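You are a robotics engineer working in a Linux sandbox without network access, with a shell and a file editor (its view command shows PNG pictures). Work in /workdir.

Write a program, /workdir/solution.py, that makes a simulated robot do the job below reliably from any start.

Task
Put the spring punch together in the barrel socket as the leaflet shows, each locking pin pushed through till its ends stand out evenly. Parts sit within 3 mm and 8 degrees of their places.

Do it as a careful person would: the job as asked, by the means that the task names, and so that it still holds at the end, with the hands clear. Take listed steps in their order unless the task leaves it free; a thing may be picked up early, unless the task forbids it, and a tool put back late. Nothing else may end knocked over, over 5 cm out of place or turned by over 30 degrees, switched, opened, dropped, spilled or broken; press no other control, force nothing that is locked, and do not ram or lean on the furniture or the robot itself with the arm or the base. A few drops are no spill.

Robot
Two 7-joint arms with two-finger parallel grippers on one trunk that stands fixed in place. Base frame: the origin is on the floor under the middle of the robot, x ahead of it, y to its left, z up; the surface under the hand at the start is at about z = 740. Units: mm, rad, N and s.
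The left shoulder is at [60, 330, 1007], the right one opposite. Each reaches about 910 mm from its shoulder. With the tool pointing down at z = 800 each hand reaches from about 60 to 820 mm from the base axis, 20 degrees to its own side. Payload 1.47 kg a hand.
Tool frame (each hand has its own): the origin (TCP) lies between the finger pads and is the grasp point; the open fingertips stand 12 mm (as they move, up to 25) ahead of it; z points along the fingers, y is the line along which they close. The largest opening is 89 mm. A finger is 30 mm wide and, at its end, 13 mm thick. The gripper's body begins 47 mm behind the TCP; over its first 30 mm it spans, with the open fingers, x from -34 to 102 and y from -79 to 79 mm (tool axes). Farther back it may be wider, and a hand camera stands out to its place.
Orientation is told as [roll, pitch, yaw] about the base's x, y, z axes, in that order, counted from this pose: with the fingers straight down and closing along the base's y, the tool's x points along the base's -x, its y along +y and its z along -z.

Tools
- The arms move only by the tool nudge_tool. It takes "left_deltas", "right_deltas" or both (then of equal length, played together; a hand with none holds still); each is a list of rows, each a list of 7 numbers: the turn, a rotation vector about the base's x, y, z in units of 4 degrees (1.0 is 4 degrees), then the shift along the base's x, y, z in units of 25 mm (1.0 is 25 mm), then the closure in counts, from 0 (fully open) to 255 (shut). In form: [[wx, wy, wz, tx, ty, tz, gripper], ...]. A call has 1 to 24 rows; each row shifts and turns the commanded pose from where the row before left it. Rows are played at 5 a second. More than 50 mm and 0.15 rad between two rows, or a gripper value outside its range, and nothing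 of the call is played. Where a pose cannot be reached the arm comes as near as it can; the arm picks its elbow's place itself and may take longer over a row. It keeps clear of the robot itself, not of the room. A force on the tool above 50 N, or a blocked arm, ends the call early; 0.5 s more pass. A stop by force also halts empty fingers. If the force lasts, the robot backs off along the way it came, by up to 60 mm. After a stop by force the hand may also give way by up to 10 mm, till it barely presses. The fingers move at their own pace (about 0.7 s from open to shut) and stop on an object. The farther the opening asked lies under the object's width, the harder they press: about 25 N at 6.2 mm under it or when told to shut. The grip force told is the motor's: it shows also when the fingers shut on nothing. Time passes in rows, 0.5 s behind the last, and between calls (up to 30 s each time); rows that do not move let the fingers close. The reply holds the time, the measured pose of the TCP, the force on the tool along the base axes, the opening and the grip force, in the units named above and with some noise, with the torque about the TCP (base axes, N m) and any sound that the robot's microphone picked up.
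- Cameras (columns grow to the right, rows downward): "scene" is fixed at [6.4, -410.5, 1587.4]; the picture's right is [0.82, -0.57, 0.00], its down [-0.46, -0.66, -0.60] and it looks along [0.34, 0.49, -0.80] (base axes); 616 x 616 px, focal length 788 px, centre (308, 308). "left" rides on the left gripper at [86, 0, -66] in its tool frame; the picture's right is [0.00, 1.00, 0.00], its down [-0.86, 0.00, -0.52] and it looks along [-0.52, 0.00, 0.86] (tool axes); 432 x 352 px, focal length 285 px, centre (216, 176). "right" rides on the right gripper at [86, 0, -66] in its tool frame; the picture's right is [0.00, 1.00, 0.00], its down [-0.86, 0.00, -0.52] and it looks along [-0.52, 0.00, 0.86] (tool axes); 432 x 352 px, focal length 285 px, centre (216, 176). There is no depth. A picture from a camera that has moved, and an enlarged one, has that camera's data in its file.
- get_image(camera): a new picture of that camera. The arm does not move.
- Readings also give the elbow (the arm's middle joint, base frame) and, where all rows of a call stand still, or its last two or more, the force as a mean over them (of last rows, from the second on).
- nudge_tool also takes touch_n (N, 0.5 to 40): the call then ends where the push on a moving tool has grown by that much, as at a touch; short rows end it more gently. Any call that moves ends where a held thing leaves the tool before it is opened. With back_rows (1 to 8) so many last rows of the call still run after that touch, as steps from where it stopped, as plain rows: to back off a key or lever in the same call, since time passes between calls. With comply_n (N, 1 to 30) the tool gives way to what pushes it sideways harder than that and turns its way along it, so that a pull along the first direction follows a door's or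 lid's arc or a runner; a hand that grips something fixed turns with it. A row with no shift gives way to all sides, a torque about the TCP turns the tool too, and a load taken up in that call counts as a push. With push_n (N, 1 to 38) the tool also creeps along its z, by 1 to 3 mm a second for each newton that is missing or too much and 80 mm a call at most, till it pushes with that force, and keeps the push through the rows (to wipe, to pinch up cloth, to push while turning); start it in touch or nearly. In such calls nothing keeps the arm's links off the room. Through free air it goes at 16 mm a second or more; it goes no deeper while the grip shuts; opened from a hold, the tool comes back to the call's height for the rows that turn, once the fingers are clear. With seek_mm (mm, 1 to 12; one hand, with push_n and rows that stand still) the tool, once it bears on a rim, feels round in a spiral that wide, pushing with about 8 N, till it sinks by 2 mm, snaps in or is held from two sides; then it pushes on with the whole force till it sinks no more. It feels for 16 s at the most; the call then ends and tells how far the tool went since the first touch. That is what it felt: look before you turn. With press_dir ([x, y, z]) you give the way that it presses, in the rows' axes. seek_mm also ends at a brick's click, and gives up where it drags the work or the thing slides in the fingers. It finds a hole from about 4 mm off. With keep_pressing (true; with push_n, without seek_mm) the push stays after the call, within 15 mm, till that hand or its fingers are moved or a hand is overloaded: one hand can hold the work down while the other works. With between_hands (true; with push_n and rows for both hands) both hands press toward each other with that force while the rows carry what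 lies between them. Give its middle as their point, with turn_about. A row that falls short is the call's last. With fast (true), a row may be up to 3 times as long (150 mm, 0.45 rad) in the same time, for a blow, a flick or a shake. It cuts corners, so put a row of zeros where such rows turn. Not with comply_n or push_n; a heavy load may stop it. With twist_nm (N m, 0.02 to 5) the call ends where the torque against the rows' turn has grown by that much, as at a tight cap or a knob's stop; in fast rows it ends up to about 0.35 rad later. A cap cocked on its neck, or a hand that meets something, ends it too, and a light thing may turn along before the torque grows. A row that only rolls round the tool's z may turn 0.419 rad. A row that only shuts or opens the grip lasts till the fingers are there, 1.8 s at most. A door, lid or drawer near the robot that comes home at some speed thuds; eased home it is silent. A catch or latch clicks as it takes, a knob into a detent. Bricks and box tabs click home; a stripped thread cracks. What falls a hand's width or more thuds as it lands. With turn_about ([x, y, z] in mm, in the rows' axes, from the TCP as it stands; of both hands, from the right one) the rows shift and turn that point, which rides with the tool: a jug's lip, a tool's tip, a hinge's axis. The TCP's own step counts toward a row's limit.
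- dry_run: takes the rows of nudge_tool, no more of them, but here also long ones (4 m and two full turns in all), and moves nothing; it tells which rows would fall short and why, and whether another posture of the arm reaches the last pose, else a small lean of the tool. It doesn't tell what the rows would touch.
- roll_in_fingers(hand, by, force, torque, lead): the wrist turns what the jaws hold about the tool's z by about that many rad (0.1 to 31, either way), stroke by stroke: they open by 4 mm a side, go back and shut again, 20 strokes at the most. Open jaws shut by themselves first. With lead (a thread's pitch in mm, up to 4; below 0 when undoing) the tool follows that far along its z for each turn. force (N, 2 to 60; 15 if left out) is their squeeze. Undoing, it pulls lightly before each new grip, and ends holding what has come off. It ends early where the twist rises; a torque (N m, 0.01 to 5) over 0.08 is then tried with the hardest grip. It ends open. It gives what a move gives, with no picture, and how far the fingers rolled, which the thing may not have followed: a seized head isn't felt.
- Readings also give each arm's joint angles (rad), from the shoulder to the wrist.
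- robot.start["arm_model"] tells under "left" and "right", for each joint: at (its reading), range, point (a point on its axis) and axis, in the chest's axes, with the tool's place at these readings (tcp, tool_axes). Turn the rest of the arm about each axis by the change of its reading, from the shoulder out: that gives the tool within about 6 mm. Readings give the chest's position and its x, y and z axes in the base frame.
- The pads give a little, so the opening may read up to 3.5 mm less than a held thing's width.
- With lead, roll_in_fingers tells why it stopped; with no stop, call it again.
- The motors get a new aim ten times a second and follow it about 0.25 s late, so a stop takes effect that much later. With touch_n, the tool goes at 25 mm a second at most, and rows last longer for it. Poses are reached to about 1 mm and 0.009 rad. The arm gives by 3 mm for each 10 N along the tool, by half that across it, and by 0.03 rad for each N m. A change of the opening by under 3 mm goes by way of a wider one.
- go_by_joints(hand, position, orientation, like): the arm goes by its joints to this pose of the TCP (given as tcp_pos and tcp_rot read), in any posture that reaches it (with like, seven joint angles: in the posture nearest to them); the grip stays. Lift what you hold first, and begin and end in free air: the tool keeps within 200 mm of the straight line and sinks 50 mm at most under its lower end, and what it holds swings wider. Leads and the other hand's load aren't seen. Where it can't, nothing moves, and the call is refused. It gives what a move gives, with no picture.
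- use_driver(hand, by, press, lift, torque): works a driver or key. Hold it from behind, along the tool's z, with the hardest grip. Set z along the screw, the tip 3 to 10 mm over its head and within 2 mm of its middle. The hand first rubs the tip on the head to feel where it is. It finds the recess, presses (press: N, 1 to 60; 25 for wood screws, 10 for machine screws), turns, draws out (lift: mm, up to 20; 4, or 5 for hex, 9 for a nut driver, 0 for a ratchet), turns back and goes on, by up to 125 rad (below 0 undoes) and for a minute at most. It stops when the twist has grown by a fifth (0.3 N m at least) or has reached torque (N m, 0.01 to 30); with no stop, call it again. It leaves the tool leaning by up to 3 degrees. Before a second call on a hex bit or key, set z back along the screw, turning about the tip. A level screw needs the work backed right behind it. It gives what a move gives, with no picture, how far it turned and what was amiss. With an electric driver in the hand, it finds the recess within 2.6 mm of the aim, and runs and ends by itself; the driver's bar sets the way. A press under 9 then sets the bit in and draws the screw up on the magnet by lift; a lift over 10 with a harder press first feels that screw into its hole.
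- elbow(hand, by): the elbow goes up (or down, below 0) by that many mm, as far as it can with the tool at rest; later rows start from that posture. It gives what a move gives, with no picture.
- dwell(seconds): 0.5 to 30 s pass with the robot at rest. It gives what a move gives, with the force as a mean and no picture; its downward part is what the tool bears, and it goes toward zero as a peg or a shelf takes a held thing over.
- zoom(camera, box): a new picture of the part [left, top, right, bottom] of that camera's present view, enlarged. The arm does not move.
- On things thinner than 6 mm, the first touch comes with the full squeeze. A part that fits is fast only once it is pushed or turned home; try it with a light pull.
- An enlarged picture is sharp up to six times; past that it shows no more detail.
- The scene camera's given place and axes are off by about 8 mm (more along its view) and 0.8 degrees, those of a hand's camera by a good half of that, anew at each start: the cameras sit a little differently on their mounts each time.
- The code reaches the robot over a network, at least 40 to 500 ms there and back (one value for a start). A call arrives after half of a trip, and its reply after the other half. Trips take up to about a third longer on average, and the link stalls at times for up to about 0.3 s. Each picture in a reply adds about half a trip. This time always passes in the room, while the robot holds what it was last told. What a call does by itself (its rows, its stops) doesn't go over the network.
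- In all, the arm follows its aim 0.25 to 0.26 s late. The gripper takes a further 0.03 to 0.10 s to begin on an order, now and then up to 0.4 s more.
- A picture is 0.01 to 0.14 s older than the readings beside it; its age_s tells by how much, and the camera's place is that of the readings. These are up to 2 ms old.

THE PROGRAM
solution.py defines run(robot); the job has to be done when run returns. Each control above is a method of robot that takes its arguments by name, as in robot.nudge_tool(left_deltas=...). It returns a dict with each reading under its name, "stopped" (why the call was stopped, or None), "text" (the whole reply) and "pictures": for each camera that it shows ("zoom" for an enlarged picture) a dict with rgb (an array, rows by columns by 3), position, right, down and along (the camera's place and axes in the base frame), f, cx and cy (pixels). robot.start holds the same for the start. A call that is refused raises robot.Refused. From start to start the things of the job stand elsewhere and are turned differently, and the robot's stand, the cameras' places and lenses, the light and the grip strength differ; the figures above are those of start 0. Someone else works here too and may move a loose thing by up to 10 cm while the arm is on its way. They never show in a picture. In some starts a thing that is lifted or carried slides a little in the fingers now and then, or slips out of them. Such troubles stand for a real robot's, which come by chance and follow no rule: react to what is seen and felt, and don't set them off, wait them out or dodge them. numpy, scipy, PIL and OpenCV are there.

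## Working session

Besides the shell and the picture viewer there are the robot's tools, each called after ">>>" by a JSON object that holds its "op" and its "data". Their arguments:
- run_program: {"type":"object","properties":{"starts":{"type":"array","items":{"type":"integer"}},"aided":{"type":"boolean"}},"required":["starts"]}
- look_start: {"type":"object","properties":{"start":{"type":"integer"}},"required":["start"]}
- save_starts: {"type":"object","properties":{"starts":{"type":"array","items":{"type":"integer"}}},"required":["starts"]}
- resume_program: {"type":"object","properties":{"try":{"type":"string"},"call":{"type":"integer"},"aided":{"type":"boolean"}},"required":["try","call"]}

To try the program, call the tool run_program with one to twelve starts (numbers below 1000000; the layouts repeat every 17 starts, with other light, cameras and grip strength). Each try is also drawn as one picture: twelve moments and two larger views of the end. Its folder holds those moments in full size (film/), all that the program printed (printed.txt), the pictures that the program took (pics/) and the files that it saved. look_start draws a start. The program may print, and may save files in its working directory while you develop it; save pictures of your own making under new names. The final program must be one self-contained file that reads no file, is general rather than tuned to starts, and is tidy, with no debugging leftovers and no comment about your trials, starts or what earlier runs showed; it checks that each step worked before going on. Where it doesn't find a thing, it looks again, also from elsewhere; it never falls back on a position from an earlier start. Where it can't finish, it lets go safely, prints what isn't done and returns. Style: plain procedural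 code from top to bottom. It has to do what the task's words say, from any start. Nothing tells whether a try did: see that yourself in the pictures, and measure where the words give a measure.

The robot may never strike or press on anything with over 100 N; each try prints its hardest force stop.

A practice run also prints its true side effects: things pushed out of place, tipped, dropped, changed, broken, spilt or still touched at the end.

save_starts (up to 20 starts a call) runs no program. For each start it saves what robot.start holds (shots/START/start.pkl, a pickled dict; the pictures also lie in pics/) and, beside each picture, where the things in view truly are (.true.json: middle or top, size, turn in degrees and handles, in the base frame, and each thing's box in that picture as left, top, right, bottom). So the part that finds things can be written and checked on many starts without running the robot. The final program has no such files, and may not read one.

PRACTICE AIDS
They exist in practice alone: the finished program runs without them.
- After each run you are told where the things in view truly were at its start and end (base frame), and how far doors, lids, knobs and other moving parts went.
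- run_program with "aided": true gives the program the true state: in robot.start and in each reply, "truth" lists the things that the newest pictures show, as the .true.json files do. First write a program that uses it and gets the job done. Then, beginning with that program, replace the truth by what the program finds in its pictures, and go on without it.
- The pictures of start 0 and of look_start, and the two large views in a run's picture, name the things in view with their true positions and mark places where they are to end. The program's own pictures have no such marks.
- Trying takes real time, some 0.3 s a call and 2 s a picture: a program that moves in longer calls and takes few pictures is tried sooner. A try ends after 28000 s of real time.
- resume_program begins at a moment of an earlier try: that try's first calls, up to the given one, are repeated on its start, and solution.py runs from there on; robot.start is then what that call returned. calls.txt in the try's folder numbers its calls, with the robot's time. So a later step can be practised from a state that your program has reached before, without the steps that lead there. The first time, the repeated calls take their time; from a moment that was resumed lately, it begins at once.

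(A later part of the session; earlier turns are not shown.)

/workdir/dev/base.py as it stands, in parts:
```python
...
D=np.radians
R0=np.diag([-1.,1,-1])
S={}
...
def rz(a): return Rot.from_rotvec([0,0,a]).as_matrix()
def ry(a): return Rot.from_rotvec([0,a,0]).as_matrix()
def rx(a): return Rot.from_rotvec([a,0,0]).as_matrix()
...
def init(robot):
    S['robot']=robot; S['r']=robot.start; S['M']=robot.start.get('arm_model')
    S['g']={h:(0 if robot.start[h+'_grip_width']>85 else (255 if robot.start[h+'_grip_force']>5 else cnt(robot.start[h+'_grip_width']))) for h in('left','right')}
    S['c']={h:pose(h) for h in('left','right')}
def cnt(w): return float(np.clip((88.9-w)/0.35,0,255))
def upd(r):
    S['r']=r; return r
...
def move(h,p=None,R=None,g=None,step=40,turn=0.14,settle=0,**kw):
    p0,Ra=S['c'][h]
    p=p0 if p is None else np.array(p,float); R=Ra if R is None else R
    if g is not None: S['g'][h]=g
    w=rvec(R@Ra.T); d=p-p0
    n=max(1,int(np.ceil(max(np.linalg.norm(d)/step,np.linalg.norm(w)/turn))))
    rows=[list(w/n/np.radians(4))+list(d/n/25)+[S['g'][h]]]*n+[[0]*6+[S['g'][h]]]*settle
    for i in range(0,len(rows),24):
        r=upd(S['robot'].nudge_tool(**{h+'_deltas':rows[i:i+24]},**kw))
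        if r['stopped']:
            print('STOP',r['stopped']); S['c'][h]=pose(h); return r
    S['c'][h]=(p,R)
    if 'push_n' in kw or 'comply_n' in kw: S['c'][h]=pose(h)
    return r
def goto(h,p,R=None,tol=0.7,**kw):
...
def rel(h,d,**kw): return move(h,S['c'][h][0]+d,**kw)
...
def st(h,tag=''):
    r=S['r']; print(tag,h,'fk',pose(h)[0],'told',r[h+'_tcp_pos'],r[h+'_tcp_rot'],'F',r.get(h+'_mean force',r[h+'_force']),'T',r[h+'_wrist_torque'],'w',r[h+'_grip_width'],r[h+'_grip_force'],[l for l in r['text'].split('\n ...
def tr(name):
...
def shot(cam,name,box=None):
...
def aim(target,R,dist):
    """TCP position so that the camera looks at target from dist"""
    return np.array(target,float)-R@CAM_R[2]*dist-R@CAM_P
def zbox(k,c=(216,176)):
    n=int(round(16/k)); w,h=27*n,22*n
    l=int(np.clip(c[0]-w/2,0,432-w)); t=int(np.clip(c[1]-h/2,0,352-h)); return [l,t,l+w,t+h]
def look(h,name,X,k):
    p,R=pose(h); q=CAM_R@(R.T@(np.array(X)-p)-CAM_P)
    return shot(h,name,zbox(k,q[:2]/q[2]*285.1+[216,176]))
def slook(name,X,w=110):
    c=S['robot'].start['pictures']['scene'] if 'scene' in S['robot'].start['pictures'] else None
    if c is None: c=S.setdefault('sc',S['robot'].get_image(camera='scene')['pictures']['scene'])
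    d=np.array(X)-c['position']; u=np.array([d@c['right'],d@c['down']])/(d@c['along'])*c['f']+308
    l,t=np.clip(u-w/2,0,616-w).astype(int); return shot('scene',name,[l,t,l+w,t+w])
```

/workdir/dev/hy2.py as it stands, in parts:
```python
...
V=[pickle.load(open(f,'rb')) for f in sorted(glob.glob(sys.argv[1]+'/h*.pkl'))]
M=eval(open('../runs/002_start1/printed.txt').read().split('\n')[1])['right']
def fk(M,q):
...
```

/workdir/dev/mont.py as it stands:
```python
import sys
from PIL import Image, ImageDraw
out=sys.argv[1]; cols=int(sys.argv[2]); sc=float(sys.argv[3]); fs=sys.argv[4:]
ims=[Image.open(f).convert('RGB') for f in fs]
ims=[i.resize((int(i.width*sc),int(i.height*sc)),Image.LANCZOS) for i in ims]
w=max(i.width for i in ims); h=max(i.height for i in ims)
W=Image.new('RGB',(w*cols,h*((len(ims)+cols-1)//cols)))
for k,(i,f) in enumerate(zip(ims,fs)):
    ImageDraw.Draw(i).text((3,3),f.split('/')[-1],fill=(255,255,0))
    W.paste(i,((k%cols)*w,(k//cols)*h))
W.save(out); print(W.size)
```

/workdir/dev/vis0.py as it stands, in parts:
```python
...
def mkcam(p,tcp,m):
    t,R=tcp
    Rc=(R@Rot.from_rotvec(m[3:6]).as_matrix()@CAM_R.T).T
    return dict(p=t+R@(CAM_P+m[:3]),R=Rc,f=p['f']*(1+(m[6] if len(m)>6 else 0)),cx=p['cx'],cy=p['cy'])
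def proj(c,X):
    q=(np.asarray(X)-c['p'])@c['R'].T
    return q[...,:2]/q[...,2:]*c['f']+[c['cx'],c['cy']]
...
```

View /tmp/a.png

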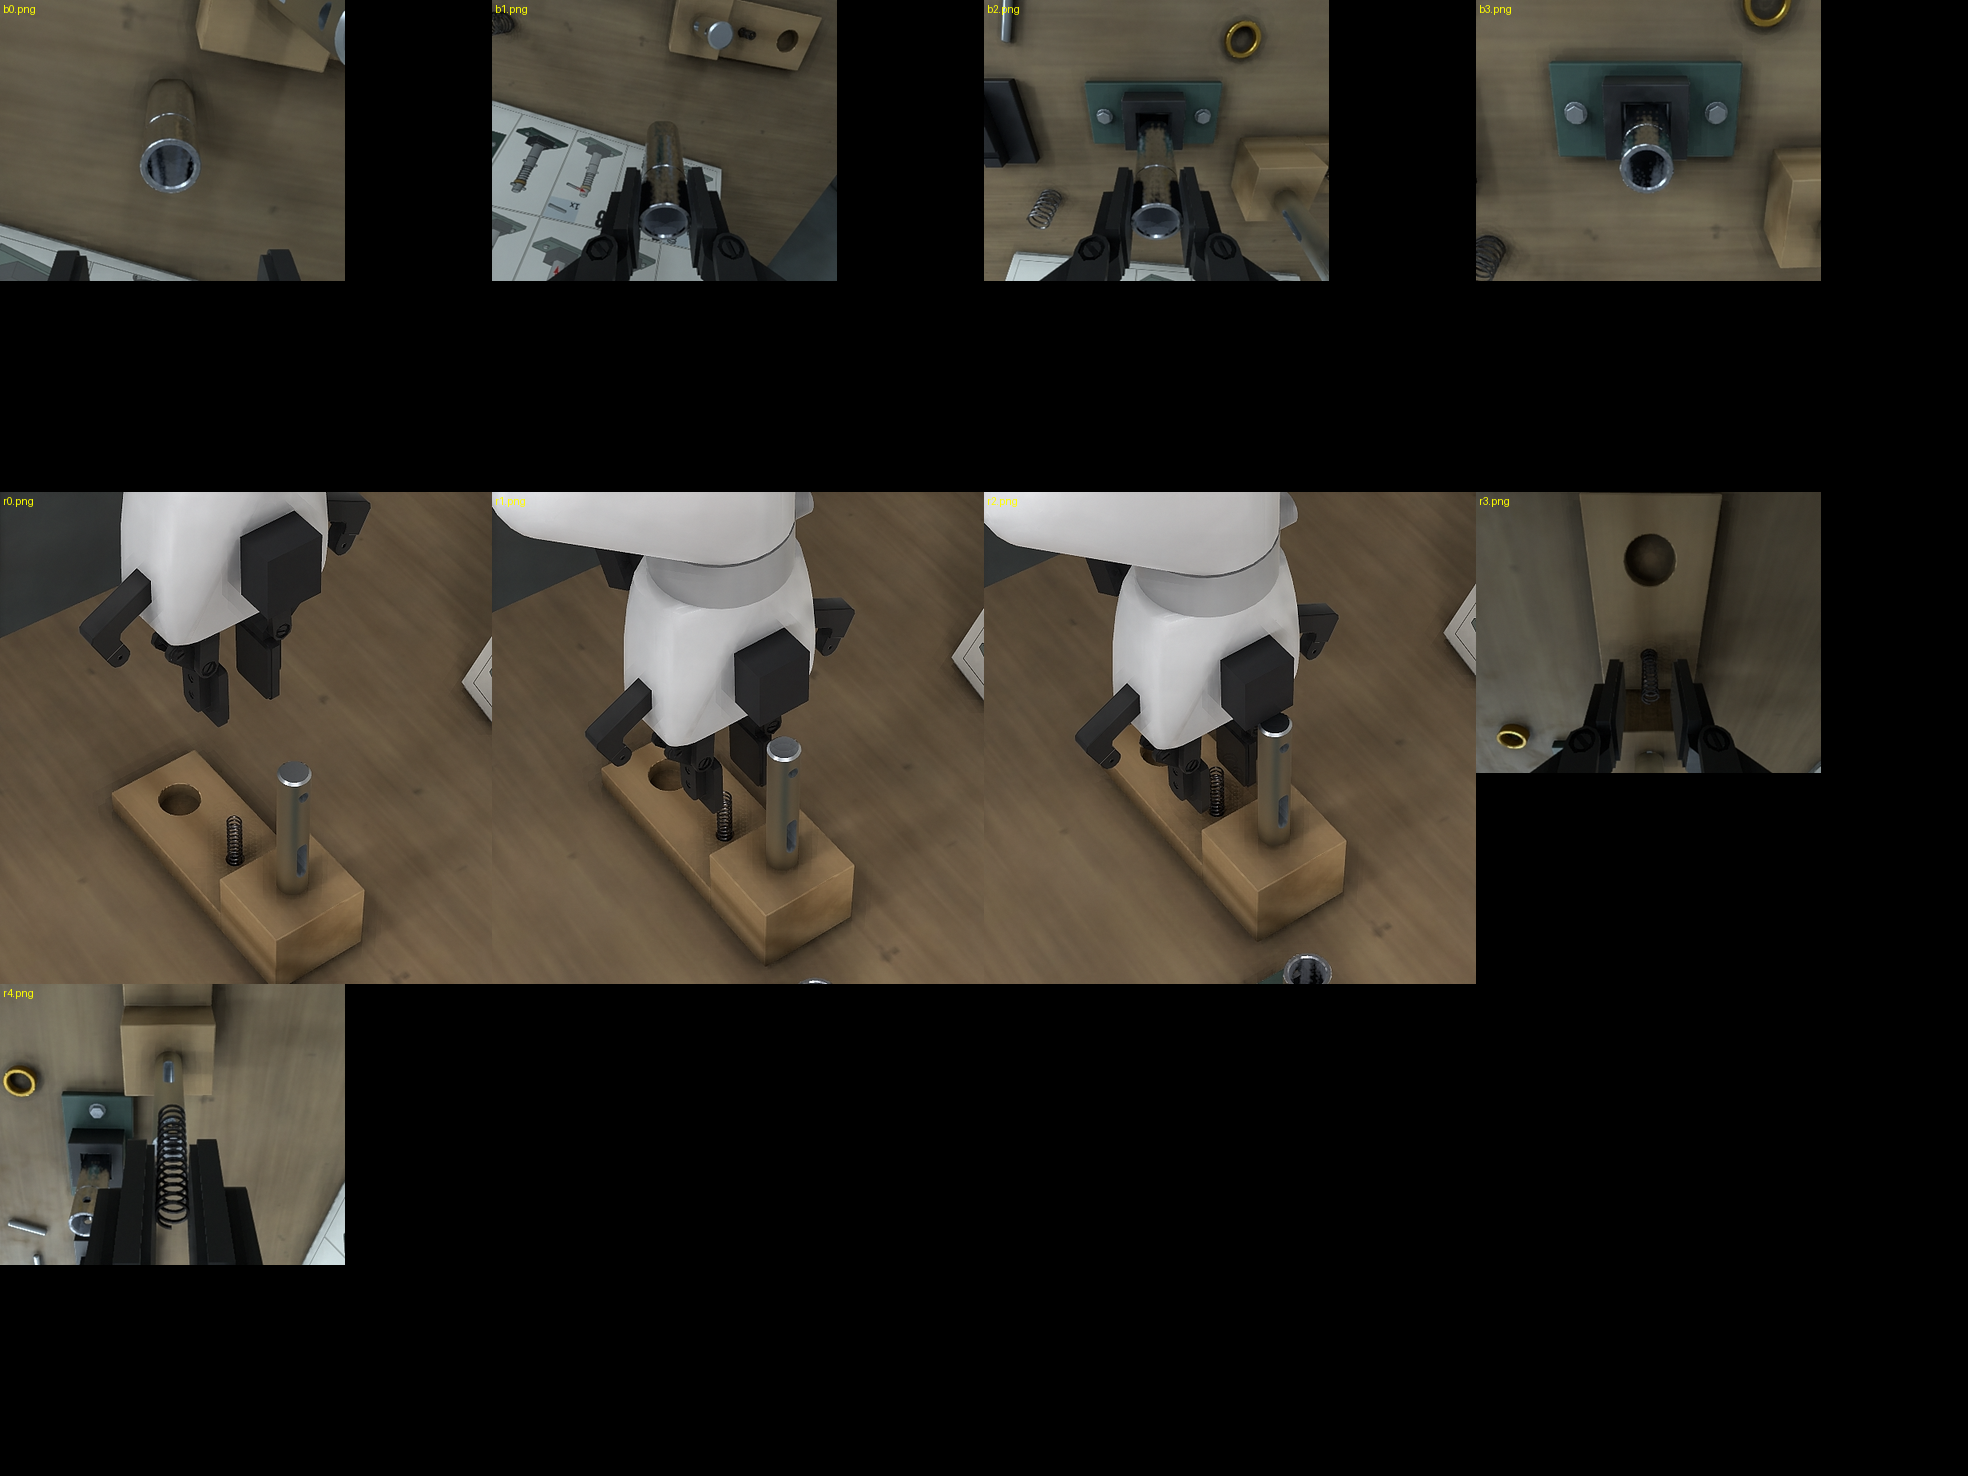

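```bash
cd /workdir/dev && grep -v "^\[{" ../runs/008_start0/printed.txt | cut -c1-220 | head -8; python3 - <<'EOF'
s=open('base.py').read()
M=open('../runs/002_start1/printed.txt').read().split('\n')[1]
s=s.replace("S['M']=robot.start.get('arm_model')","S['M']=robot.start.get('arm_model') or MODEL")
s+='\nMODEL='+M+'\n'
s=s.replace("def slook(name,X,w=110):\n    c=S['robot'].start['pictures']['scene'] if 'scene' in S['robot'].start['pictures'] else None\n    if c is None: c=S.setdefault('sc',S['robot'].get_image(camera='scene')['pictures']['scene'])","def slook(name,X,w=110):\n    if 'sc' not in S: S['sc']=S['robot'].start['pictures'].get('scene') or S['robot'].get_image(camera='scene')['pictures']['scene']\n    c=S['sc']")
s+='''
def brief(p,*names):
    print('  truth:','; '.join(f"{x['name']} {x['centre']} yaw {x['yaw']} tilt {x['tilt']}" for x in (p['truth'] or []) if any(n in x['name'] for n in names)))
'''
open('base.py','w').write(s)
EOF
cat > e5.py <<'EOF'
def run(robot):
    print(list(robot.start.keys()))
    robot.start.update(robot.dwell(seconds=0.5))
    init(robot)
    K=np.array([317.3,-9.6,0]); h='left'
    move(h,[374,162,1000],rz(D(180))@R0)
    move(h,[350,100,1000],rz(D(90))@R0)
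    move(h,K+[0,0,960],R0)
    goto(h,K+[0,0,905],R0); st(h,'over'); shot(h,'s0',zbox(2,(216,170)))
    goto(h,K+[0,0,875],R0); 
    goto(h,K+[0,0,862],R0); st(h,'in'); shot(h,'s1',zbox(2,(216,200)))
    move(h,g=cnt(20),settle=2); st(h,'open')
    move(h,K+[0,0,930])
    R=ry(D(31))@R0
    goto(h,aim(K+[0,0,835],R,200),R); brief(look(h,'s2',K+[0,0,800],5.3),'barrel','return')
    # plunger
    move(h,[372,104,1020],rz(D(2))@R0,g=cnt(40))
    p=shot(h,'p0'); brief(p,'plunger')
    P=[x for x in p['truth'] if 'pointed' in x['name']][0]['centre']
    goto(h,[P[0],P[1],925]); goto(h,[P[0],P[1],890]); st(h,'pre')
    move(h,g=255,settle=2); st(h,'grip')
    move(h,[P[0],P[1],1040]); st(h,'up'); shot(h,'p1',zbox(2,(216,170)))
    goto(h,K+[0,0,1000],R0)
    # side look from the right hand
    R=rz(D(-90))@ry(D(0))@R0
    Rr=rx(D(45))@rz(D(90))@R0
    move('right',[317,-300,1000],rz(D(40))@R0)
    print(robot.dry_run(right_deltas=[[0,0,12.5,0,0,0,0],[11,0,0,0,0,-4,0]])['text'])
    move('right',[317,-300,1000],R0)
    move('right',[317,-300,1000],rz(D(-90))@R0)
    Rr=rx(D(100))@rz(D(-90))@R0
    move('right',[317,-250,900],rx(D(60))@rz(D(-90))@R0)
    goto('right',[317,-220,850],Rr); st('right'); print(S['r']['right_joint angles'])
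    shot('right','v0'); look('right','v1',K+[0,0,920],2); look('right','v2',K+[0,0,880],4)
    move(h,K+[0,0,900],step=5,touch_n=4); st(h,'in')
    for i in range(6):
        upd(robot.dwell(seconds=0.5)); st(h)
        brief(look('right',f'w{i}',K+[0,0,830],4),'barrel','return','pointed')
        rel(h,[0,0,-4],step=2,touch_n=10)
EOF
cat base.py e5.py > ../solution.py
```

```text
pre left fk [449.19  74.42 824.93] told [448.6, 73.8, 824.5] [0.001, -0.003, 0.205] F [-0.9, -0.2, -0.4] T [0.03, -0.01, 0.01] w 45.0 0.1 
grip left fk [448.85  72.99 824.94] told [448.7, 73.0, 826.0] [0.002, 0.002, 0.203] F [0.05, -0.09, 1.59] T [0.02, -0.04, 0.02] w 24.5 24.8 
up left fk [450.05  77.26 992.51] told [450.3, 76.8, 993.3] [0.004, 0.003, 0.203] F [0.1, 0.4, -1.8] T [-0.03, 0.01, 0.0] w 24.5 24.7 
over left fk [317.52  -8.34 863.88] told [318.2, -8.7, 864.8] [-0.002, 0.0, 0.001] F [-0.5, 1.0, -1.9] T [0.01, 0.03, 0.02] w 24.5 24.6 
STOP stopped in row 8 (left hand): the force on the tool changed by as much as was asked; the commanded pose now lies on the row's line, as far along as the tool got
in left fk [316.99  -9.81 834.92] told [316.3, -8.8, 834.1] [-0.002, 0.0, 0.001] F [-0.1, -1.2, 0.5] T [0.0, 0.04, 0.0] w 24.5 24.9 ["stopped in row 8 (left hand): the force on the tool changed by as much as was asked; t
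 left fk [316.65  -9.27 835.15] told [316.3, -9.2, 835.8] [-0.005, -0.005, 0.001] F [0.87, -0.98, -1.83] T [-0.05, -0.04, -0.03] w 24.5 24.9 
open left fk [317.02  -9.09 835.06] told [316.3, -9.4, 835.8] [0.003, -0.009, 0.0] F [-0.02, -0.15, 0.02] T [-0.01, -0.01, 0.01] w 45.6 0.1 
```

>>> {"op": "resume_program", "data": {"try": "008_start0", "call": 60, "aided": true}}

```text
start 0: the program ran to its end; ended at 183 s after 75 calls; force stops 0; side effects: sp plunger is still touched; picture: runs/009_start0/film.png
truly, at the start (base frame, mm): drilled barrel middle [449.0, 73.0, 782.0], turned -78.0 degrees; return spring middle [374.0, 162.0, 768.0], turned -88.0 degrees; pointed plunger middle [375.0, 104.0, 816.0], turned -88.0 degrees; locking pin middle [241.0, -180.0, 743.0], turned -90.0 degrees; outer spring middle [423.0, -129.0, 759.0], turned 65.0 degrees; brass collar middle [254.0, 58.0, 744.0], turned -128.0 degrees; locking pin middle [238.0, -117.0, 743.0], turned 158.0 degrees; pin rest middle [327.0, -160.0, 752.0], turned -90.0 degrees; plunger stand middle [374.0, 164.0, 765.0], turned -88.0 degrees; leaflet middle [653.0, -10.0, 873.0], turned -99.0 degrees; scrap tray middle [442.0, -550.0, 754.0], turned -90.0 degrees
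truly, at the end (base frame, mm): drilled barrel middle [318.0, -11.0, 793.0], turned -90.0 degrees; pointed plunger middle [318.0, -12.0, 828.0], turned -89.0 degrees; locking pin middle [241.0, -180.0, 743.0], turned -90.0 degrees; outer spring middle [423.0, -129.0, 759.0], turned 65.0 degrees; brass collar middle [254.0, 58.0, 744.0], turned -128.0 degrees; locking pin middle [238.0, -117.0, 743.0], turned 158.0 degrees; pin rest middle [327.0, -160.0, 752.0], turned -90.0 degrees; plunger stand middle [372.0, 164.0, 765.0], turned -88.0 degrees; leaflet middle [653.0, -10.0, 873.0], turned -99.0 degrees
-220.48  849.61] told [317.6, -220.2, 848.9] [-3.116, 1.39, 1.598] F [-0.3, -0.5, 0.4] T [0.03, 0.0, -0.01] w 88.8 0.1 
[1.114, -1.51, -2.189, 2.634, -0.07, 1.021, -2.103]
STOP stopped in row 20 (left hand): the force on the tool changed by as much as was asked; the commanded pose now lies on the row's line, as far along as the tool got
in left fk [317.08 -10.19 901.1 ] told [317.0, -10.2, 901.7] [0.003, 0.001, 0.003] F [0.2, 0.0, 0.5] T [0.03, -0.01, 0.02] w 18.3 24.8 ["stopped in row 20 (left hand): the force on the tool changed by as much as was asked; the commanded pose now lies on the row's line, as far along as the tool got"]
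 left fk [317.08 -10.19 901.1 ] told [317.0, -10.2, 901.7] [0.001, -0.001, 0.003] F [-0.09, -0.15, 0.57] T [0.02, 0.04, -0.01] w 18.3 25.0 
  truth: drilled barrel [317.0, -10.0, 792.0] yaw -90.0 tilt 0; return spring [317.0, -11.0, 778.0] yaw 0.0 tilt 0; pointed plunger [317.0, -10.0, 828.0] yaw -89.0 tilt 0
 left fk [318.5  -11.24 901.8 ] told [319.1, -12.0, 902.2] [0.001, -0.001, 0.003] F [-0.93, 1.09, 6.79] T [0.12, 0.06, -0.01] w 18.3 25.0 
  truth: drilled barrel [317.0, -10.0, 793.0] yaw -90.0 tilt 1; return spring [318.0, -11.0, 778.0] yaw 0.0 tilt 1; pointed plunger [318.0, -11.0, 828.0] yaw -89.0 tilt 1
 left fk [319.37 -12.3  901.21] told [318.8, -11.7, 901.8] [0.0, -0.005, 0.005] F [-1.14, 1.82, 11.81] T [0.2, 0.06, 0.01] w 18.3 24.8 
  truth: drilled barrel [318.0, -11.0, 793.0] yaw -90.0 tilt 1; return spring [318.0, -11.0, 778.0] yaw 0.0 tilt 1; pointed plunger [319.0, -11.0, 828.0] yaw -89.0 tilt 1
 left fk [319.68 -13.13 900.41] told [321.1, -12.8, 900.6] [-0.003, -0.01, 0.004] F [-1.08, 2.59, 17.09] T [0.19, -0.01, 0.0] w 18.3 24.8 
  truth: drilled barrel [318.0, -11.0, 793.0] yaw -90.0 tilt 1; return spring [318.0, -11.0, 778.0] yaw 0.0 tilt 2; pointed plunger [319.0, -12.0, 828.0] yaw -89.0 tilt 2
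 left fk [321.05 -13.04 897.14] told [320.5, -12.9, 896.7] [-0.001, -0.01, 0.004] F [-1.01, 2.79, 17.84] T [0.27, 0.04, -0.06] w 18.3 24.7 
  truth: drilled barrel [318.0, -11.0, 793.0] yaw -90.0 tilt 1; return spring [318.0, -11.0, 778.0] yaw 0.0 tilt 2; pointed plunger [319.0, -12.0, 828.0] yaw -89.0 tilt 2
 left fk [320.56 -12.16 891.77] told [320.2, -12.5, 891.5] [-0.001, -0.009, 0.004] F [-0.65, 3.1, 17.22] T [0.22, 0.04, -0.01] w 18.3 25.2 
  truth: drilled barrel [318.0, -11.0, 793.0] yaw -90.0 tilt 1; return spring [318.0, -11.0, 778.0] yaw 0.0 tilt 1; pointed plunger [318.0, -12.0, 828.0] yaw -89.0 tilt 1
```

```bash
cd /workdir/runs; d=$(ls -d */ | tail -1); cd $d; echo $d; cat printed.txt | cut -c1-250| head -22; tail -3 calls.txt; python3 ../../dev/mont.py /tmp/a.png 4 1 s?.png p1.png v?.png w[01235].png
```

```text
009_start0/
['stopped', 'text', 'time_s', 'left_tcp_pos', 'left_tcp_rot', 'left_force', 'left_wrist_torque', 'left_grip_width', 'left_grip_force', 'left_joint angles', 'left_elbow', 'right_tcp_pos', 'right_tcp_rot', 'right_force', 'right_wrist_torque', 'right_gr
over left fk [317.35  -9.99 905.48] told [317.6, -8.9, 905.6] [0.002, 0.004, 0.004] F [-0.5, -0.3, 0.4] T [-0.06, 0.03, -0.01] w 9.8 15.4 
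in left fk [316.41  -9.53 862.1 ] told [316.9, -9.1, 862.5] [-0.001, 0.0, -0.002] F [-0.2, -0.8, -0.3] T [0.01, 0.03, -0.01] w 9.8 15.2 
open left fk [316.41  -9.53 862.1 ] told [317.0, -9.1, 862.5] [-0.001, 0.0, -0.002] F [-0.03, -0.14, -0.02] T [0.0, -0.01, 0.0] w 20.3 0.1 
  truth: drilled barrel [317.0, -10.0, 792.0] yaw -90.0 tilt 0; return spring [317.0, -9.0, 778.0] yaw 0.0 tilt 0
  truth: pointed plunger [375.0, 104.0, 816.0] yaw -88.0 tilt 0; plunger stand [373.0, 164.0, 765.0] yaw -88.0 tilt 0
pre left fk [375.19 104.04 889.54] told [374.7, 104.1, 888.3] [0.003, 0.0, 0.032] F [-0.2, 0.0, 0.3] T [-0.04, 0.02, 0.02] w 40.1 0.1 
grip left fk [375.19 104.04 889.54] told [374.6, 104.2, 888.3] [0.005, 0.0, 0.032] F [-0.11, 0.03, 0.33] T [0.03, 0.0, -0.02] w 18.3 24.6 
up left fk [ 370.9   102.87 1039.19] told [371.5, 102.2, 1039.8] [0.005, 0.0, 0.032] F [-1.0, -0.2, -1.7] T [0.03, 0.02, 0.02] w 18.3 24.4 
right hand would fall short: row 2 (row 2: joint 2, 7 at its end (1 is at the shoulder); short by 96.0 mm and 0.75 rad; another posture of the arm reaches the last pose)
 right fk [ 316.82 -220.48  849.61] told [317.6, -220.2, 848.9] [-3.116, 1.39, 1.598] F [-0.3, -0.5, 0.4] T [0.03, 0.0, -0.01] w 88.8 0.1 
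[1.114, -1.51, -2.189, 2.634, -0.07, 1.021, -2.103]
STOP stopped in row 20 (left hand): the force on the tool changed by as much as was asked; the commanded pose now lies on the row's line, as far along as the tool got
in left fk [317.08 -10.19 901.1 ] told [317.0, -10.2, 901.7] [0.003, 0.001, 0.003] F [0.2, 0.0, 0.5] T [0.03, -0.01, 0.02] w 18.3 24.8 ["stopped in row 20 (left hand): the force on the tool changed by as much as was asked; the commanded pose now lies
 left fk [317.08 -10.19 901.1 ] told [317.0, -10.2, 901.7] [0.001, -0.001, 0.003] F [-0.09, -0.15, 0.57] T [0.02, 0.04, -0.01] w 18.3 25.0 
  truth: drilled barrel [317.0, -10.0, 792.0] yaw -90.0 tilt 0; return spring [317.0, -11.0, 778.0] yaw 0.0 tilt 0; pointed plunger [317.0, -10.0, 828.0] yaw -89.0 tilt 0
 left fk [318.5  -11.24 901.8 ] told [319.1, -12.0, 902.2] [0.001, -0.001, 0.003] F [-0.93, 1.09, 6.79] T [0.12, 0.06, -0.01] w 18.3 25.0 
  truth: drilled barrel [317.0, -10.0, 793.0] yaw -90.0 tilt 1; return spring [318.0, -11.0, 778.0] yaw 0.0 tilt 1; pointed plunger [318.0, -11.0, 828.0] yaw -89.0 tilt 1
 left fk [319.37 -12.3  901.21] told [318.8, -11.7, 901.8] [0.0, -0.005, 0.005] F [-1.14, 1.82, 11.81] T [0.2, 0.06, 0.01] w 18.3 24.8 
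  truth: drilled barrel [318.0, -11.0, 793.0] yaw -90.0 tilt 1; return spring [318.0, -11.0, 778.0] yaw 0.0 tilt 1; pointed plunger [319.0, -11.0, 828.0] yaw -89.0 tilt 1
 left fk [319.68 -13.13 900.41] told [321.1, -12.8, 900.6] [-0.003, -0.01, 0.004] F [-1.08, 2.59, 17.09] T [0.19, -0.01, 0.0] w 18.3 24.8 
  truth: drilled barrel [318.0, -11.0, 793.0] yaw -90.0 tilt 1; return spring [318.0, -11.0, 778.0] yaw 0.0 tilt 2; pointed plunger [319.0, -12.0, 828.0] yaw -89.0 tilt 2
133 181.0 s dwell
134 181.4 s zoom
135 183.0 s nudge_tool
(1728, 1056)
```

View /tmp/a.png

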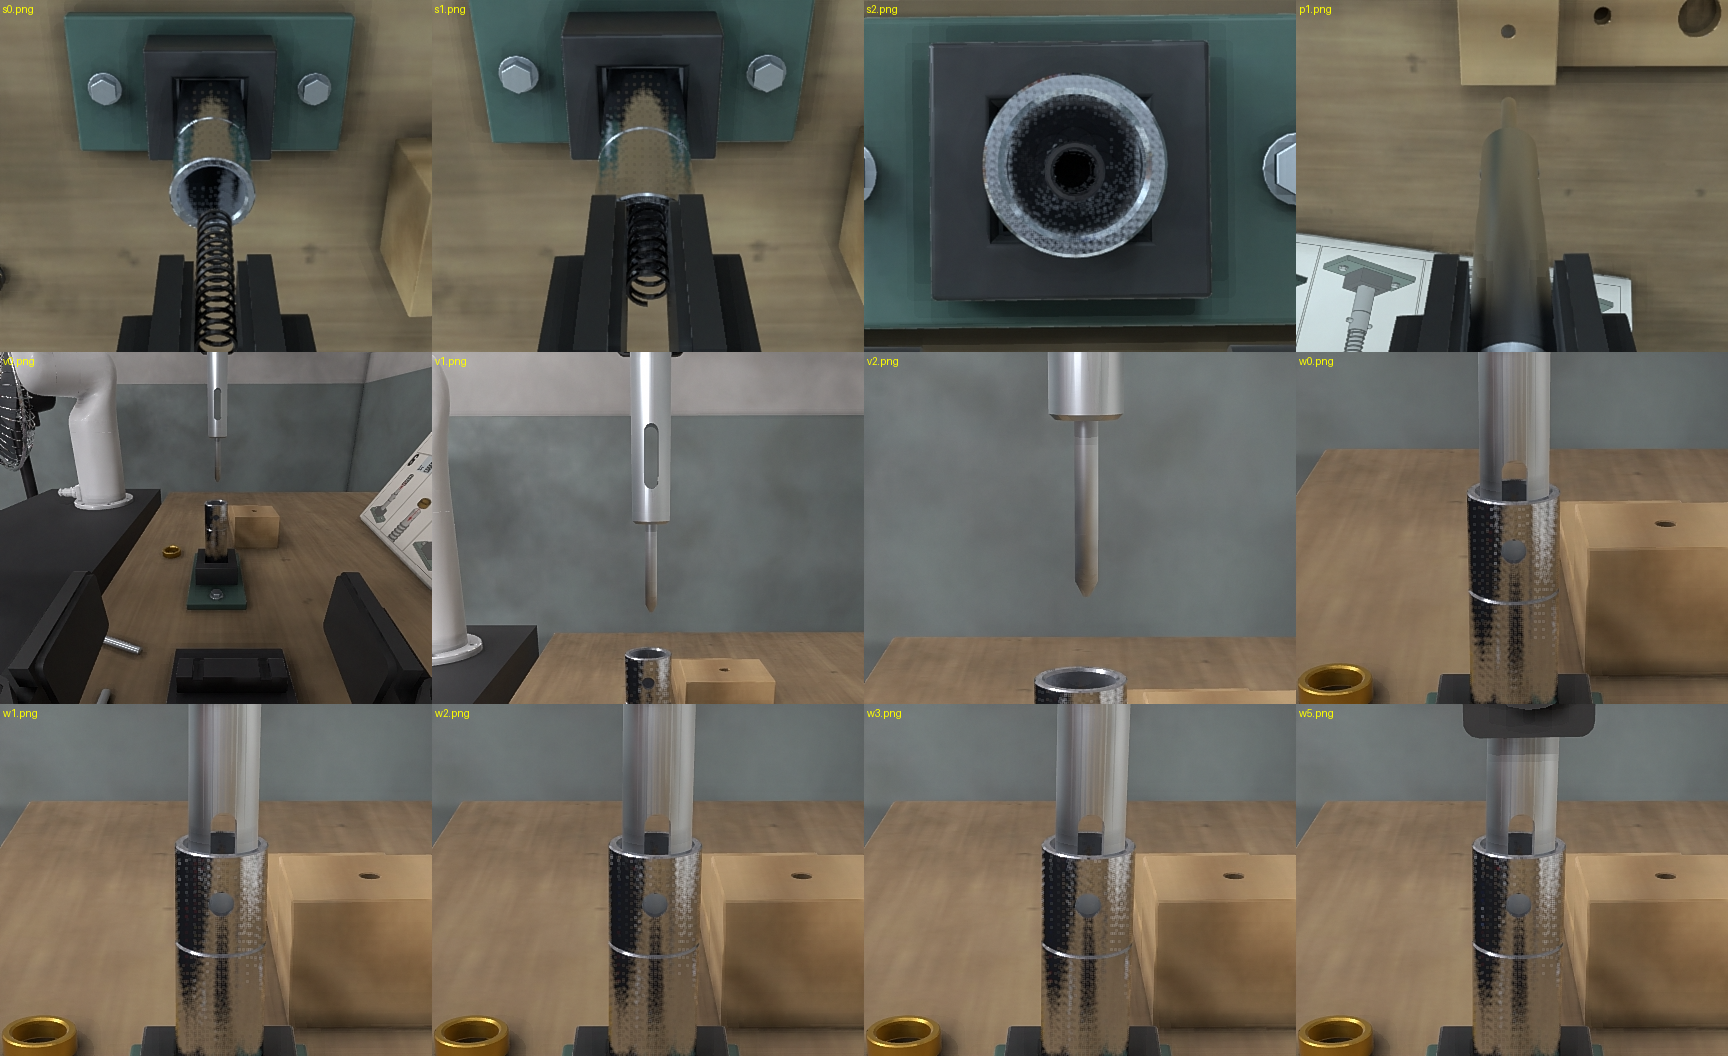

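```bash
cd /workdir/dev && sed -n '112,120p' ../runs/009_start0/calls.txt; cat > e6.py <<'EOF'
def run(robot):
    robot.start.update(robot.dwell(seconds=0.5))
    init(robot)
    K=np.array([317.3,-9.6,0]); h='left'
    move(h,g=cnt(40),settle=2)
    move(h,K+[0,0,980])
    # measure assembly from the side
    Rr=rx(D(110))@rz(D(-90))@R0
    for i,z in enumerate((820,886)):
        goto('right',aim(K+[0,0,z],Rr,260),Rr); st('right')
        brief(look('right',f'a{i}',K+[0,0,z],5.3),'barrel','pointed')
    # hand outline
    move(h,[317,150,980],g=cnt(6))
    goto(h,[317,150,830],R0)
    goto('right',aim([317,150,900],Rr,430),Rr)
    look('right','o0',[317,150,910],1.6)
    goto(h,[317,150,830],rz(D(90))@R0)
    look('right','o1',[317,150,910],1.6)
    move(h,g=cnt(40),settle=2)
    look('right','o2',[317,150,910],1.6)
    look('right','o3',[317,150,850],3.2)
    goto(h,[317,150,830],R0)
    look('right','o4',[317,150,850],3.2)
    move(h,[317,250,1000],R0)
    h='right'
    move(h,[300,-250,950],rx(D(50))@rz(D(-90))@R0)
    R=rz(D(-90))@R0
    move(h,[241,-205,900],R,g=cnt(16)); print(S['r'][h+'_joint angles'])
    # pin centre (241,-180), along y; grip its -y end by 9 mm
    y=-180-20+9-15
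    goto(h,[241,y,800],R); shot(h,'g0',zbox(2,(216,150)))
    goto(h,[241,y,772],R)
    move(h,[241,y,755],step=1.5,touch_n=3); st(h,'table')
    upd(robot.dwell(seconds=0.5)); st(h)
    move(h,g=255,settle=2); st(h,'grip'); shot(h,'g1',zbox(2,(216,150)))
    rel(h,[0,0,60]); st(h,'up'); brief(shot(h,'g2',zbox(2,(216,150))),'pin')
    move(h,[317,-130,900],R)
    for a in (30,45,60):
        print(a,robot.dry_run(right_deltas=[[0,-a/4,0,0,0,0,255],[0,0,0,-.6,60/25,-60/25,255]])['text'])
        print(-a,robot.dry_run(right_deltas=[[0,a/4,0,0,0,0,255],[0,0,0,.6,60/25,-60/25,255]])['text'])
EOF
cat base.py e6.py > ../solution.py
```

```text
112 154.2 s nudge_tool
113 155.3 s nudge_tool
114 155.7 s get_image
115 156.3 s zoom
116 157.0 s zoom
117 162.5 s nudge_tool
118 163.9 s dwell
119 164.3 s zoom
120 165.8 s nudge_tool
```

>>> {"op": "resume_program", "data": {"try": "009_start0", "call": 118, "aided": true}}

```text
start 0: the program ran to its end; ended at 232 s after 57 calls; force stops 0; side effects: sp pin0 is still touched; picture: runs/010_start0/film.png
truly, at the start (base frame, mm): drilled barrel middle [449.0, 73.0, 782.0], turned -78.0 degrees; return spring middle [374.0, 162.0, 768.0], turned -88.0 degrees; pointed plunger middle [375.0, 104.0, 816.0], turned -88.0 degrees; locking pin middle [241.0, -180.0, 743.0], turned -90.0 degrees; outer spring middle [423.0, -129.0, 759.0], turned 65.0 degrees; brass collar middle [254.0, 58.0, 744.0], turned -128.0 degrees; locking pin middle [238.0, -117.0, 743.0], turned 158.0 degrees; pin rest middle [327.0, -160.0, 752.0], turned -90.0 degrees; plunger stand middle [374.0, 164.0, 765.0], turned -88.0 degrees; leaflet middle [653.0, -10.0, 873.0], turned -99.0 degrees; scrap tray middle [442.0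, -550.0, 754.0], turned -90.0 degrees
truly, at the end (base frame, mm): return spring middle [318.0, -11.0, 778.0], turned -30.0 degrees; pointed plunger middle [317.0, -10.0, 828.0], turned -90.0 degrees; locking pin middle [319.0, -101.0, 879.0], turned -90.0 degrees; outer spring middle [423.0, -129.0, 759.0], turned 65.0 degrees; brass collar middle [254.0, 58.0, 744.0], turned -128.0 degrees; locking pin middle [238.0, -117.0, 743.0], turned 158.0 degrees; pin rest middle [327.0, -160.0, 752.0], turned -90.0 degrees; plunger stand middle [372.0, 164.0, 765.0], turned -88.0 degrees; leaflet middle [653.0, -10.0, 873.0], turned -99.0 degrees
STOP stopped in row 2 (right hand): the arm was blocked; the commanded pose is now the measured one
 right fk [ 317.84 -214.17  857.45] told [318.2, -214.6, 857.6] [3.087, 1.375, 1.519] F [0.6, 0.0, -0.4] T [-0.04, 0.01, -0.01] w 88.8 0.1 ['the right wrist leant on something, up to 42 N', 'hardest press of base, trunk or arm so far: 40 N', 'stops so far: 1', 'stopped in row 2 (right hand): the arm was blocked; the commanded pose is now the measured one']
  truth: drilled barrel [317.0, -10.0, 792.0] yaw -90.0 tilt 0; pointed plunger [317.0, -10.0, 828.0] yaw -90.0 tilt 0
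 right fk [ 316.7  -173.31  877.78] told [316.8, -172.7, 878.0] [3.139, 1.225, 1.568] F [0.3, 0.1, 0.5] T [-0.01, 0.02, 0.01] w 88.8 0.0 ['hardest press of base, trunk or arm so far: 40 N', 'stops so far: 1']
  truth: drilled barrel [317.0, -10.0, 792.0] yaw -90.0 tilt 0; pointed plunger [317.0, -10.0, 828.0] yaw -90.0 tilt 0
[0.527, -0.894, 0.084, 2.929, 0.072, 1.11, -1.031]
STOP stopped in row 6 (right hand): the force on the tool changed by as much as was asked; the commanded pose now lies on the row's line, as far along as the tool got
table right fk [ 240.79 -206.75  765.1 ] told [242.1, -206.4, 765.8] [0.001, -0.005, -1.57] F [-0.1, -0.8, 1.1] T [0.06, 0.07, 0.0] w 16.6 0.1 ['hardest press of base, trunk or arm so far: 40 N', 'stops so far: 1', "stopped in row 6 (right hand): the force on the tool changed by as much as was asked; the commanded pose now lies on the row's line, as far along as the tool got"]
 right fk [ 241.43 -206.23  765.44] told [242.2, -206.3, 765.8] [0.001, -0.005, -1.57] F [-0.16, -0.24, 0.5] T [-0.05, -0.01, -0.02] w 16.6 0.1 ['hardest press of base, trunk or arm so far: 40 N', 'stops so far: 1']
grip right fk [ 241.18 -206.56  765.51] told [242.0, -206.8, 765.9] [0.0, 0.004, -1.569] F [0.06, 0.0, -0.16] T [0.01, 0.0, 0.0] w 5.9 23.8 ['hardest press of base, trunk or arm so far: 40 N', 'stops so far: 1']
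up right fk [ 239.17 -205.97  824.44] told [238.9, -205.9, 824.2] [0.0, 0.004, -1.569] F [0.1, 0.2, -0.2] T [-0.02, 0.0, -0.04] w 5.9 24.3 ['hardest press of base, trunk or arm so far: 40 N', 'stops so far: 1']
  truth: locking pin [239.0, -179.0, 802.0] yaw -90.0 tilt 6; locking pin [238.0, -117.0, 743.0] yaw 158.0 tilt 0; pin rest [327.0, -160.0, 752.0] yaw -90.0 tilt 0
30 every row is in reach
-30 every row is in reach
45 every row is in reach
-45 every row is in reach
60 every row is in reach
-60 every row is in reach
```

```bash
cd /workdir/runs; d=$(ls -d */ | tail -1); cd $d; echo $d; tail -3 calls.txt; cat > ../../dev/grid.py <<'EOF'
from vis0 import *
import sys,os
m=np.array([-3,-1,-5,-.0064,-.0004,.006]); W=[]
for n,ax in(('o0',0),('o1',1),('o2',1),('o4',0)):
    v=pickle.load(open(f'{sys.argv[1]}/{n}.pkl','rb')); c=mkcam(v,v['tcp'],m); p,R=v['poses']['left']
    im=cv2.resize((255*(v['rgb']/255.)**.6).astype(np.uint8),None,fx=2,fy=2,interpolation=cv2.INTER_CUBIC)
    for a in range(-100,101,20):
        for z in range(-200,41,20):
            X=np.zeros(3); X[ax]=a; X[2]=z; u=proj(c,p+R@X)*2
            cv2.circle(im,tuple(u.astype(int)),2,(255,0,0) if a and z else (0,255,0),-1)
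            if a==100: cv2.putText(im,str(z),tuple(u.astype(int)),0,.4,(255,255,0))
            if z==40: cv2.putText(im,str(a),tuple(u.astype(int)),0,.4,(255,255,0))
    W.append(im)
Image.fromarray(np.vstack([np.hstack(W[:2]),np.hstack(W[2:])])).save('/tmp/a.png')
EOF
cd ../../dev; python3 grid.py ../runs/$d; cd ../runs/$d; python3 ../../dev/mont.py /tmp/b.png 3 1 a?.png o3.png g?.png
```

```text
010_start0/
173 230.7 s dry_run
174 231.2 s dry_run
175 231.6 s dry_run
(1296, 704)
```

View /tmp/a.png

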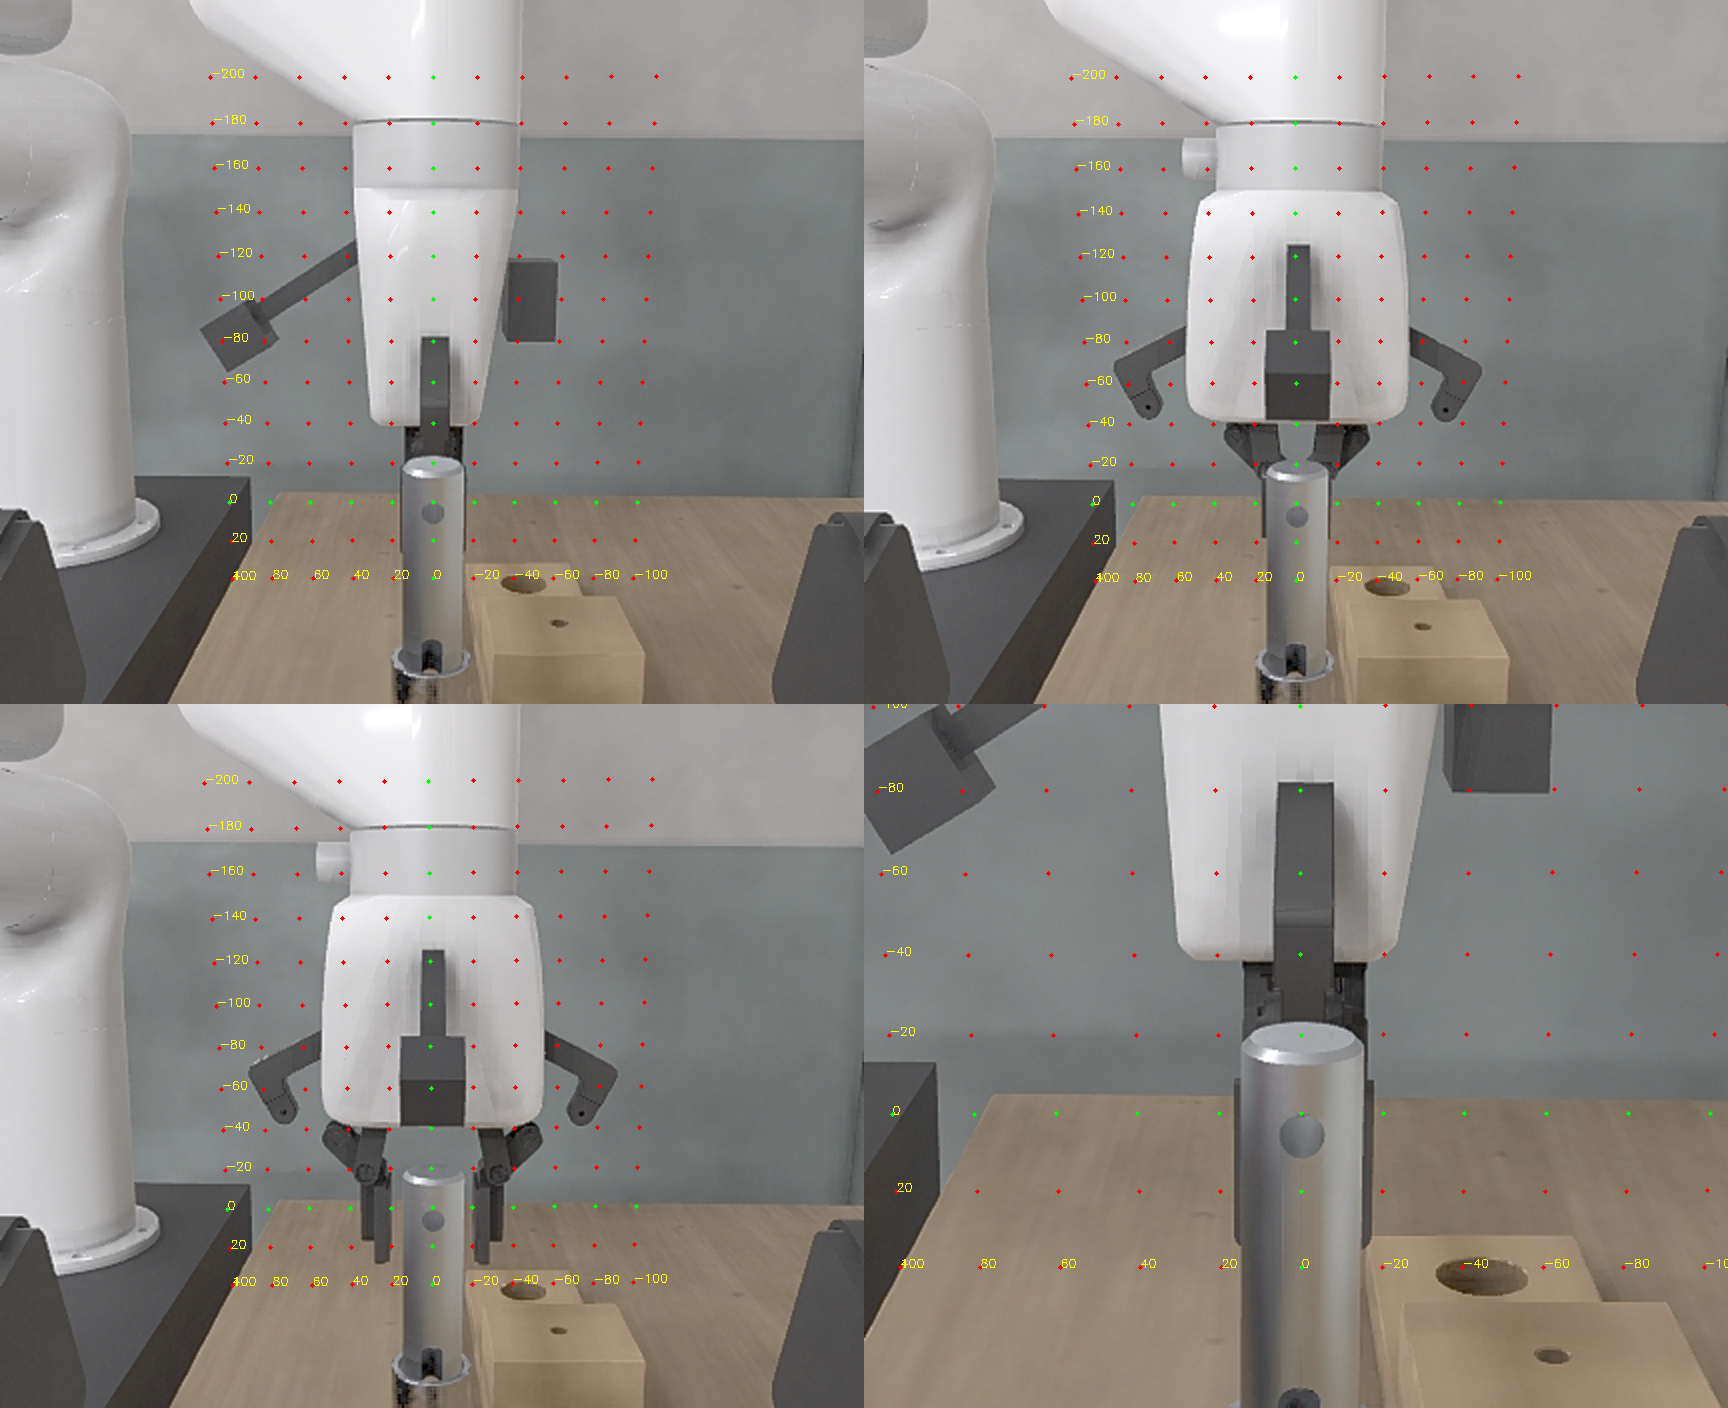

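View /tmp/b.png

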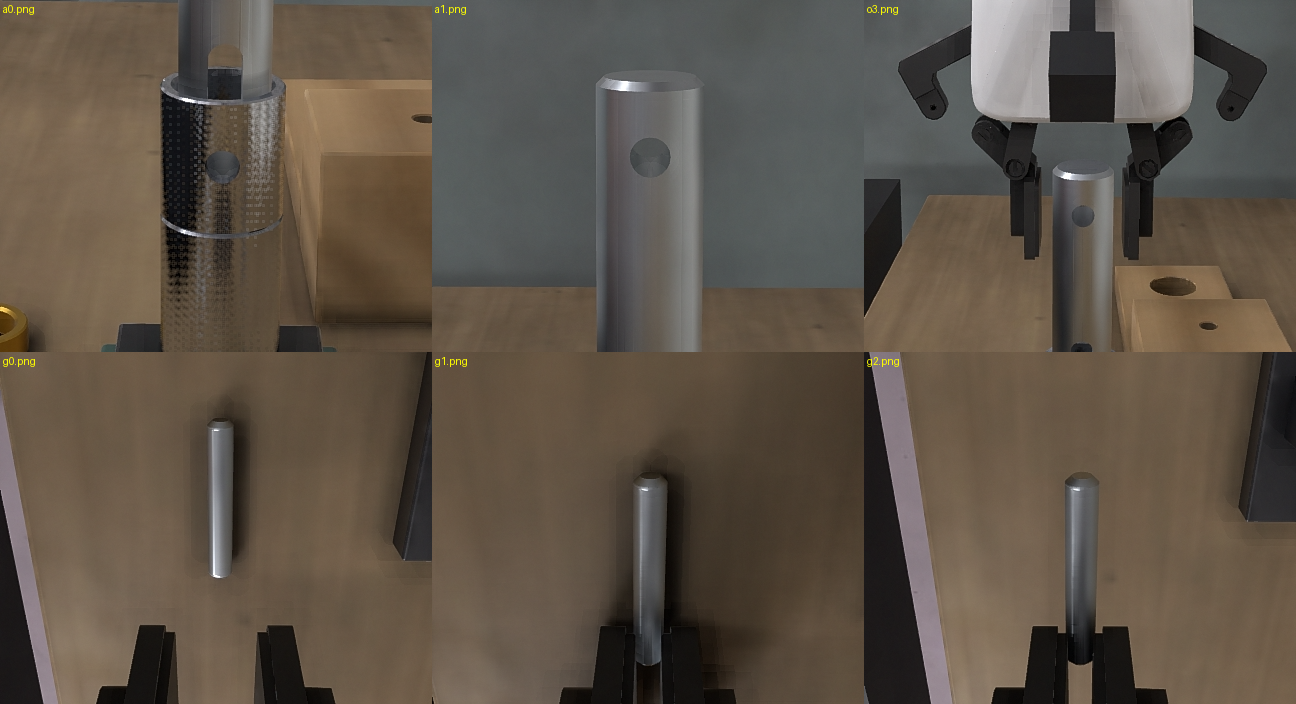

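```bash
cd /workdir/dev && python3 - <<'EOF'
s=open('base.py').read()
s=s.replace("""if not l.startswith(('left','right','time','chest'))] or '')""","""if not l.startswith(('left','right','time','chest','hardest','stops so','stopped in'))] or '')""")
s=s.replace("print('STOP',r['stopped'])","print('STOP',r['stopped'][:70])")
open('base.py','w').write(s)
EOF
cat > e7.py <<'EOF'
def run(robot):
    robot.start.update(robot.dwell(seconds=0.5))
    init(robot)
    K=np.array([317.3,-9.6,0]); h='right'
    R=ry(D(-45))@rz(D(-90))@R0
    tip=np.array([47,0,22.5])
    def at(y,z): return K+[0,y,z]-R@tip
    move(h,at(-50,860),R)
    goto(h,at(-16,821),R); st(h); print(S['r'][h+'_joint angles'],S['r'][h+'_elbow'])
    Rl=rx(D(-60))@rz(D(90))@R0
    Rl=rz(D(60))@ry(D(-45))@R0
    print(aim(K+[0,-10,820],Rl,260))
    look(h,'i0',K+[0,-12,820],2)
    slook('j0',K+[0,-12,830],104)
    for i in range(5):
        rel(h,[0,7,0],step=1.5,touch_n=3,settle=0); upd(robot.dwell(seconds=.5)); st(h,'in')
        brief(look(h,f'i{i+1}',K+[0,-12,820],2),'pin','barrel','pointed')
    slook('j1',K+[0,-12,830],104)
    move(h,g=cnt(14),settle=2); st(h,'open')
    rel(h,[0,-25,0]); 
    brief(look(h,'i7',K+[0,-12,820],2),'pin','barrel','pointed')
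EOF
cat base.py e7.py > ../solution.py
```

```text
(no output)
```

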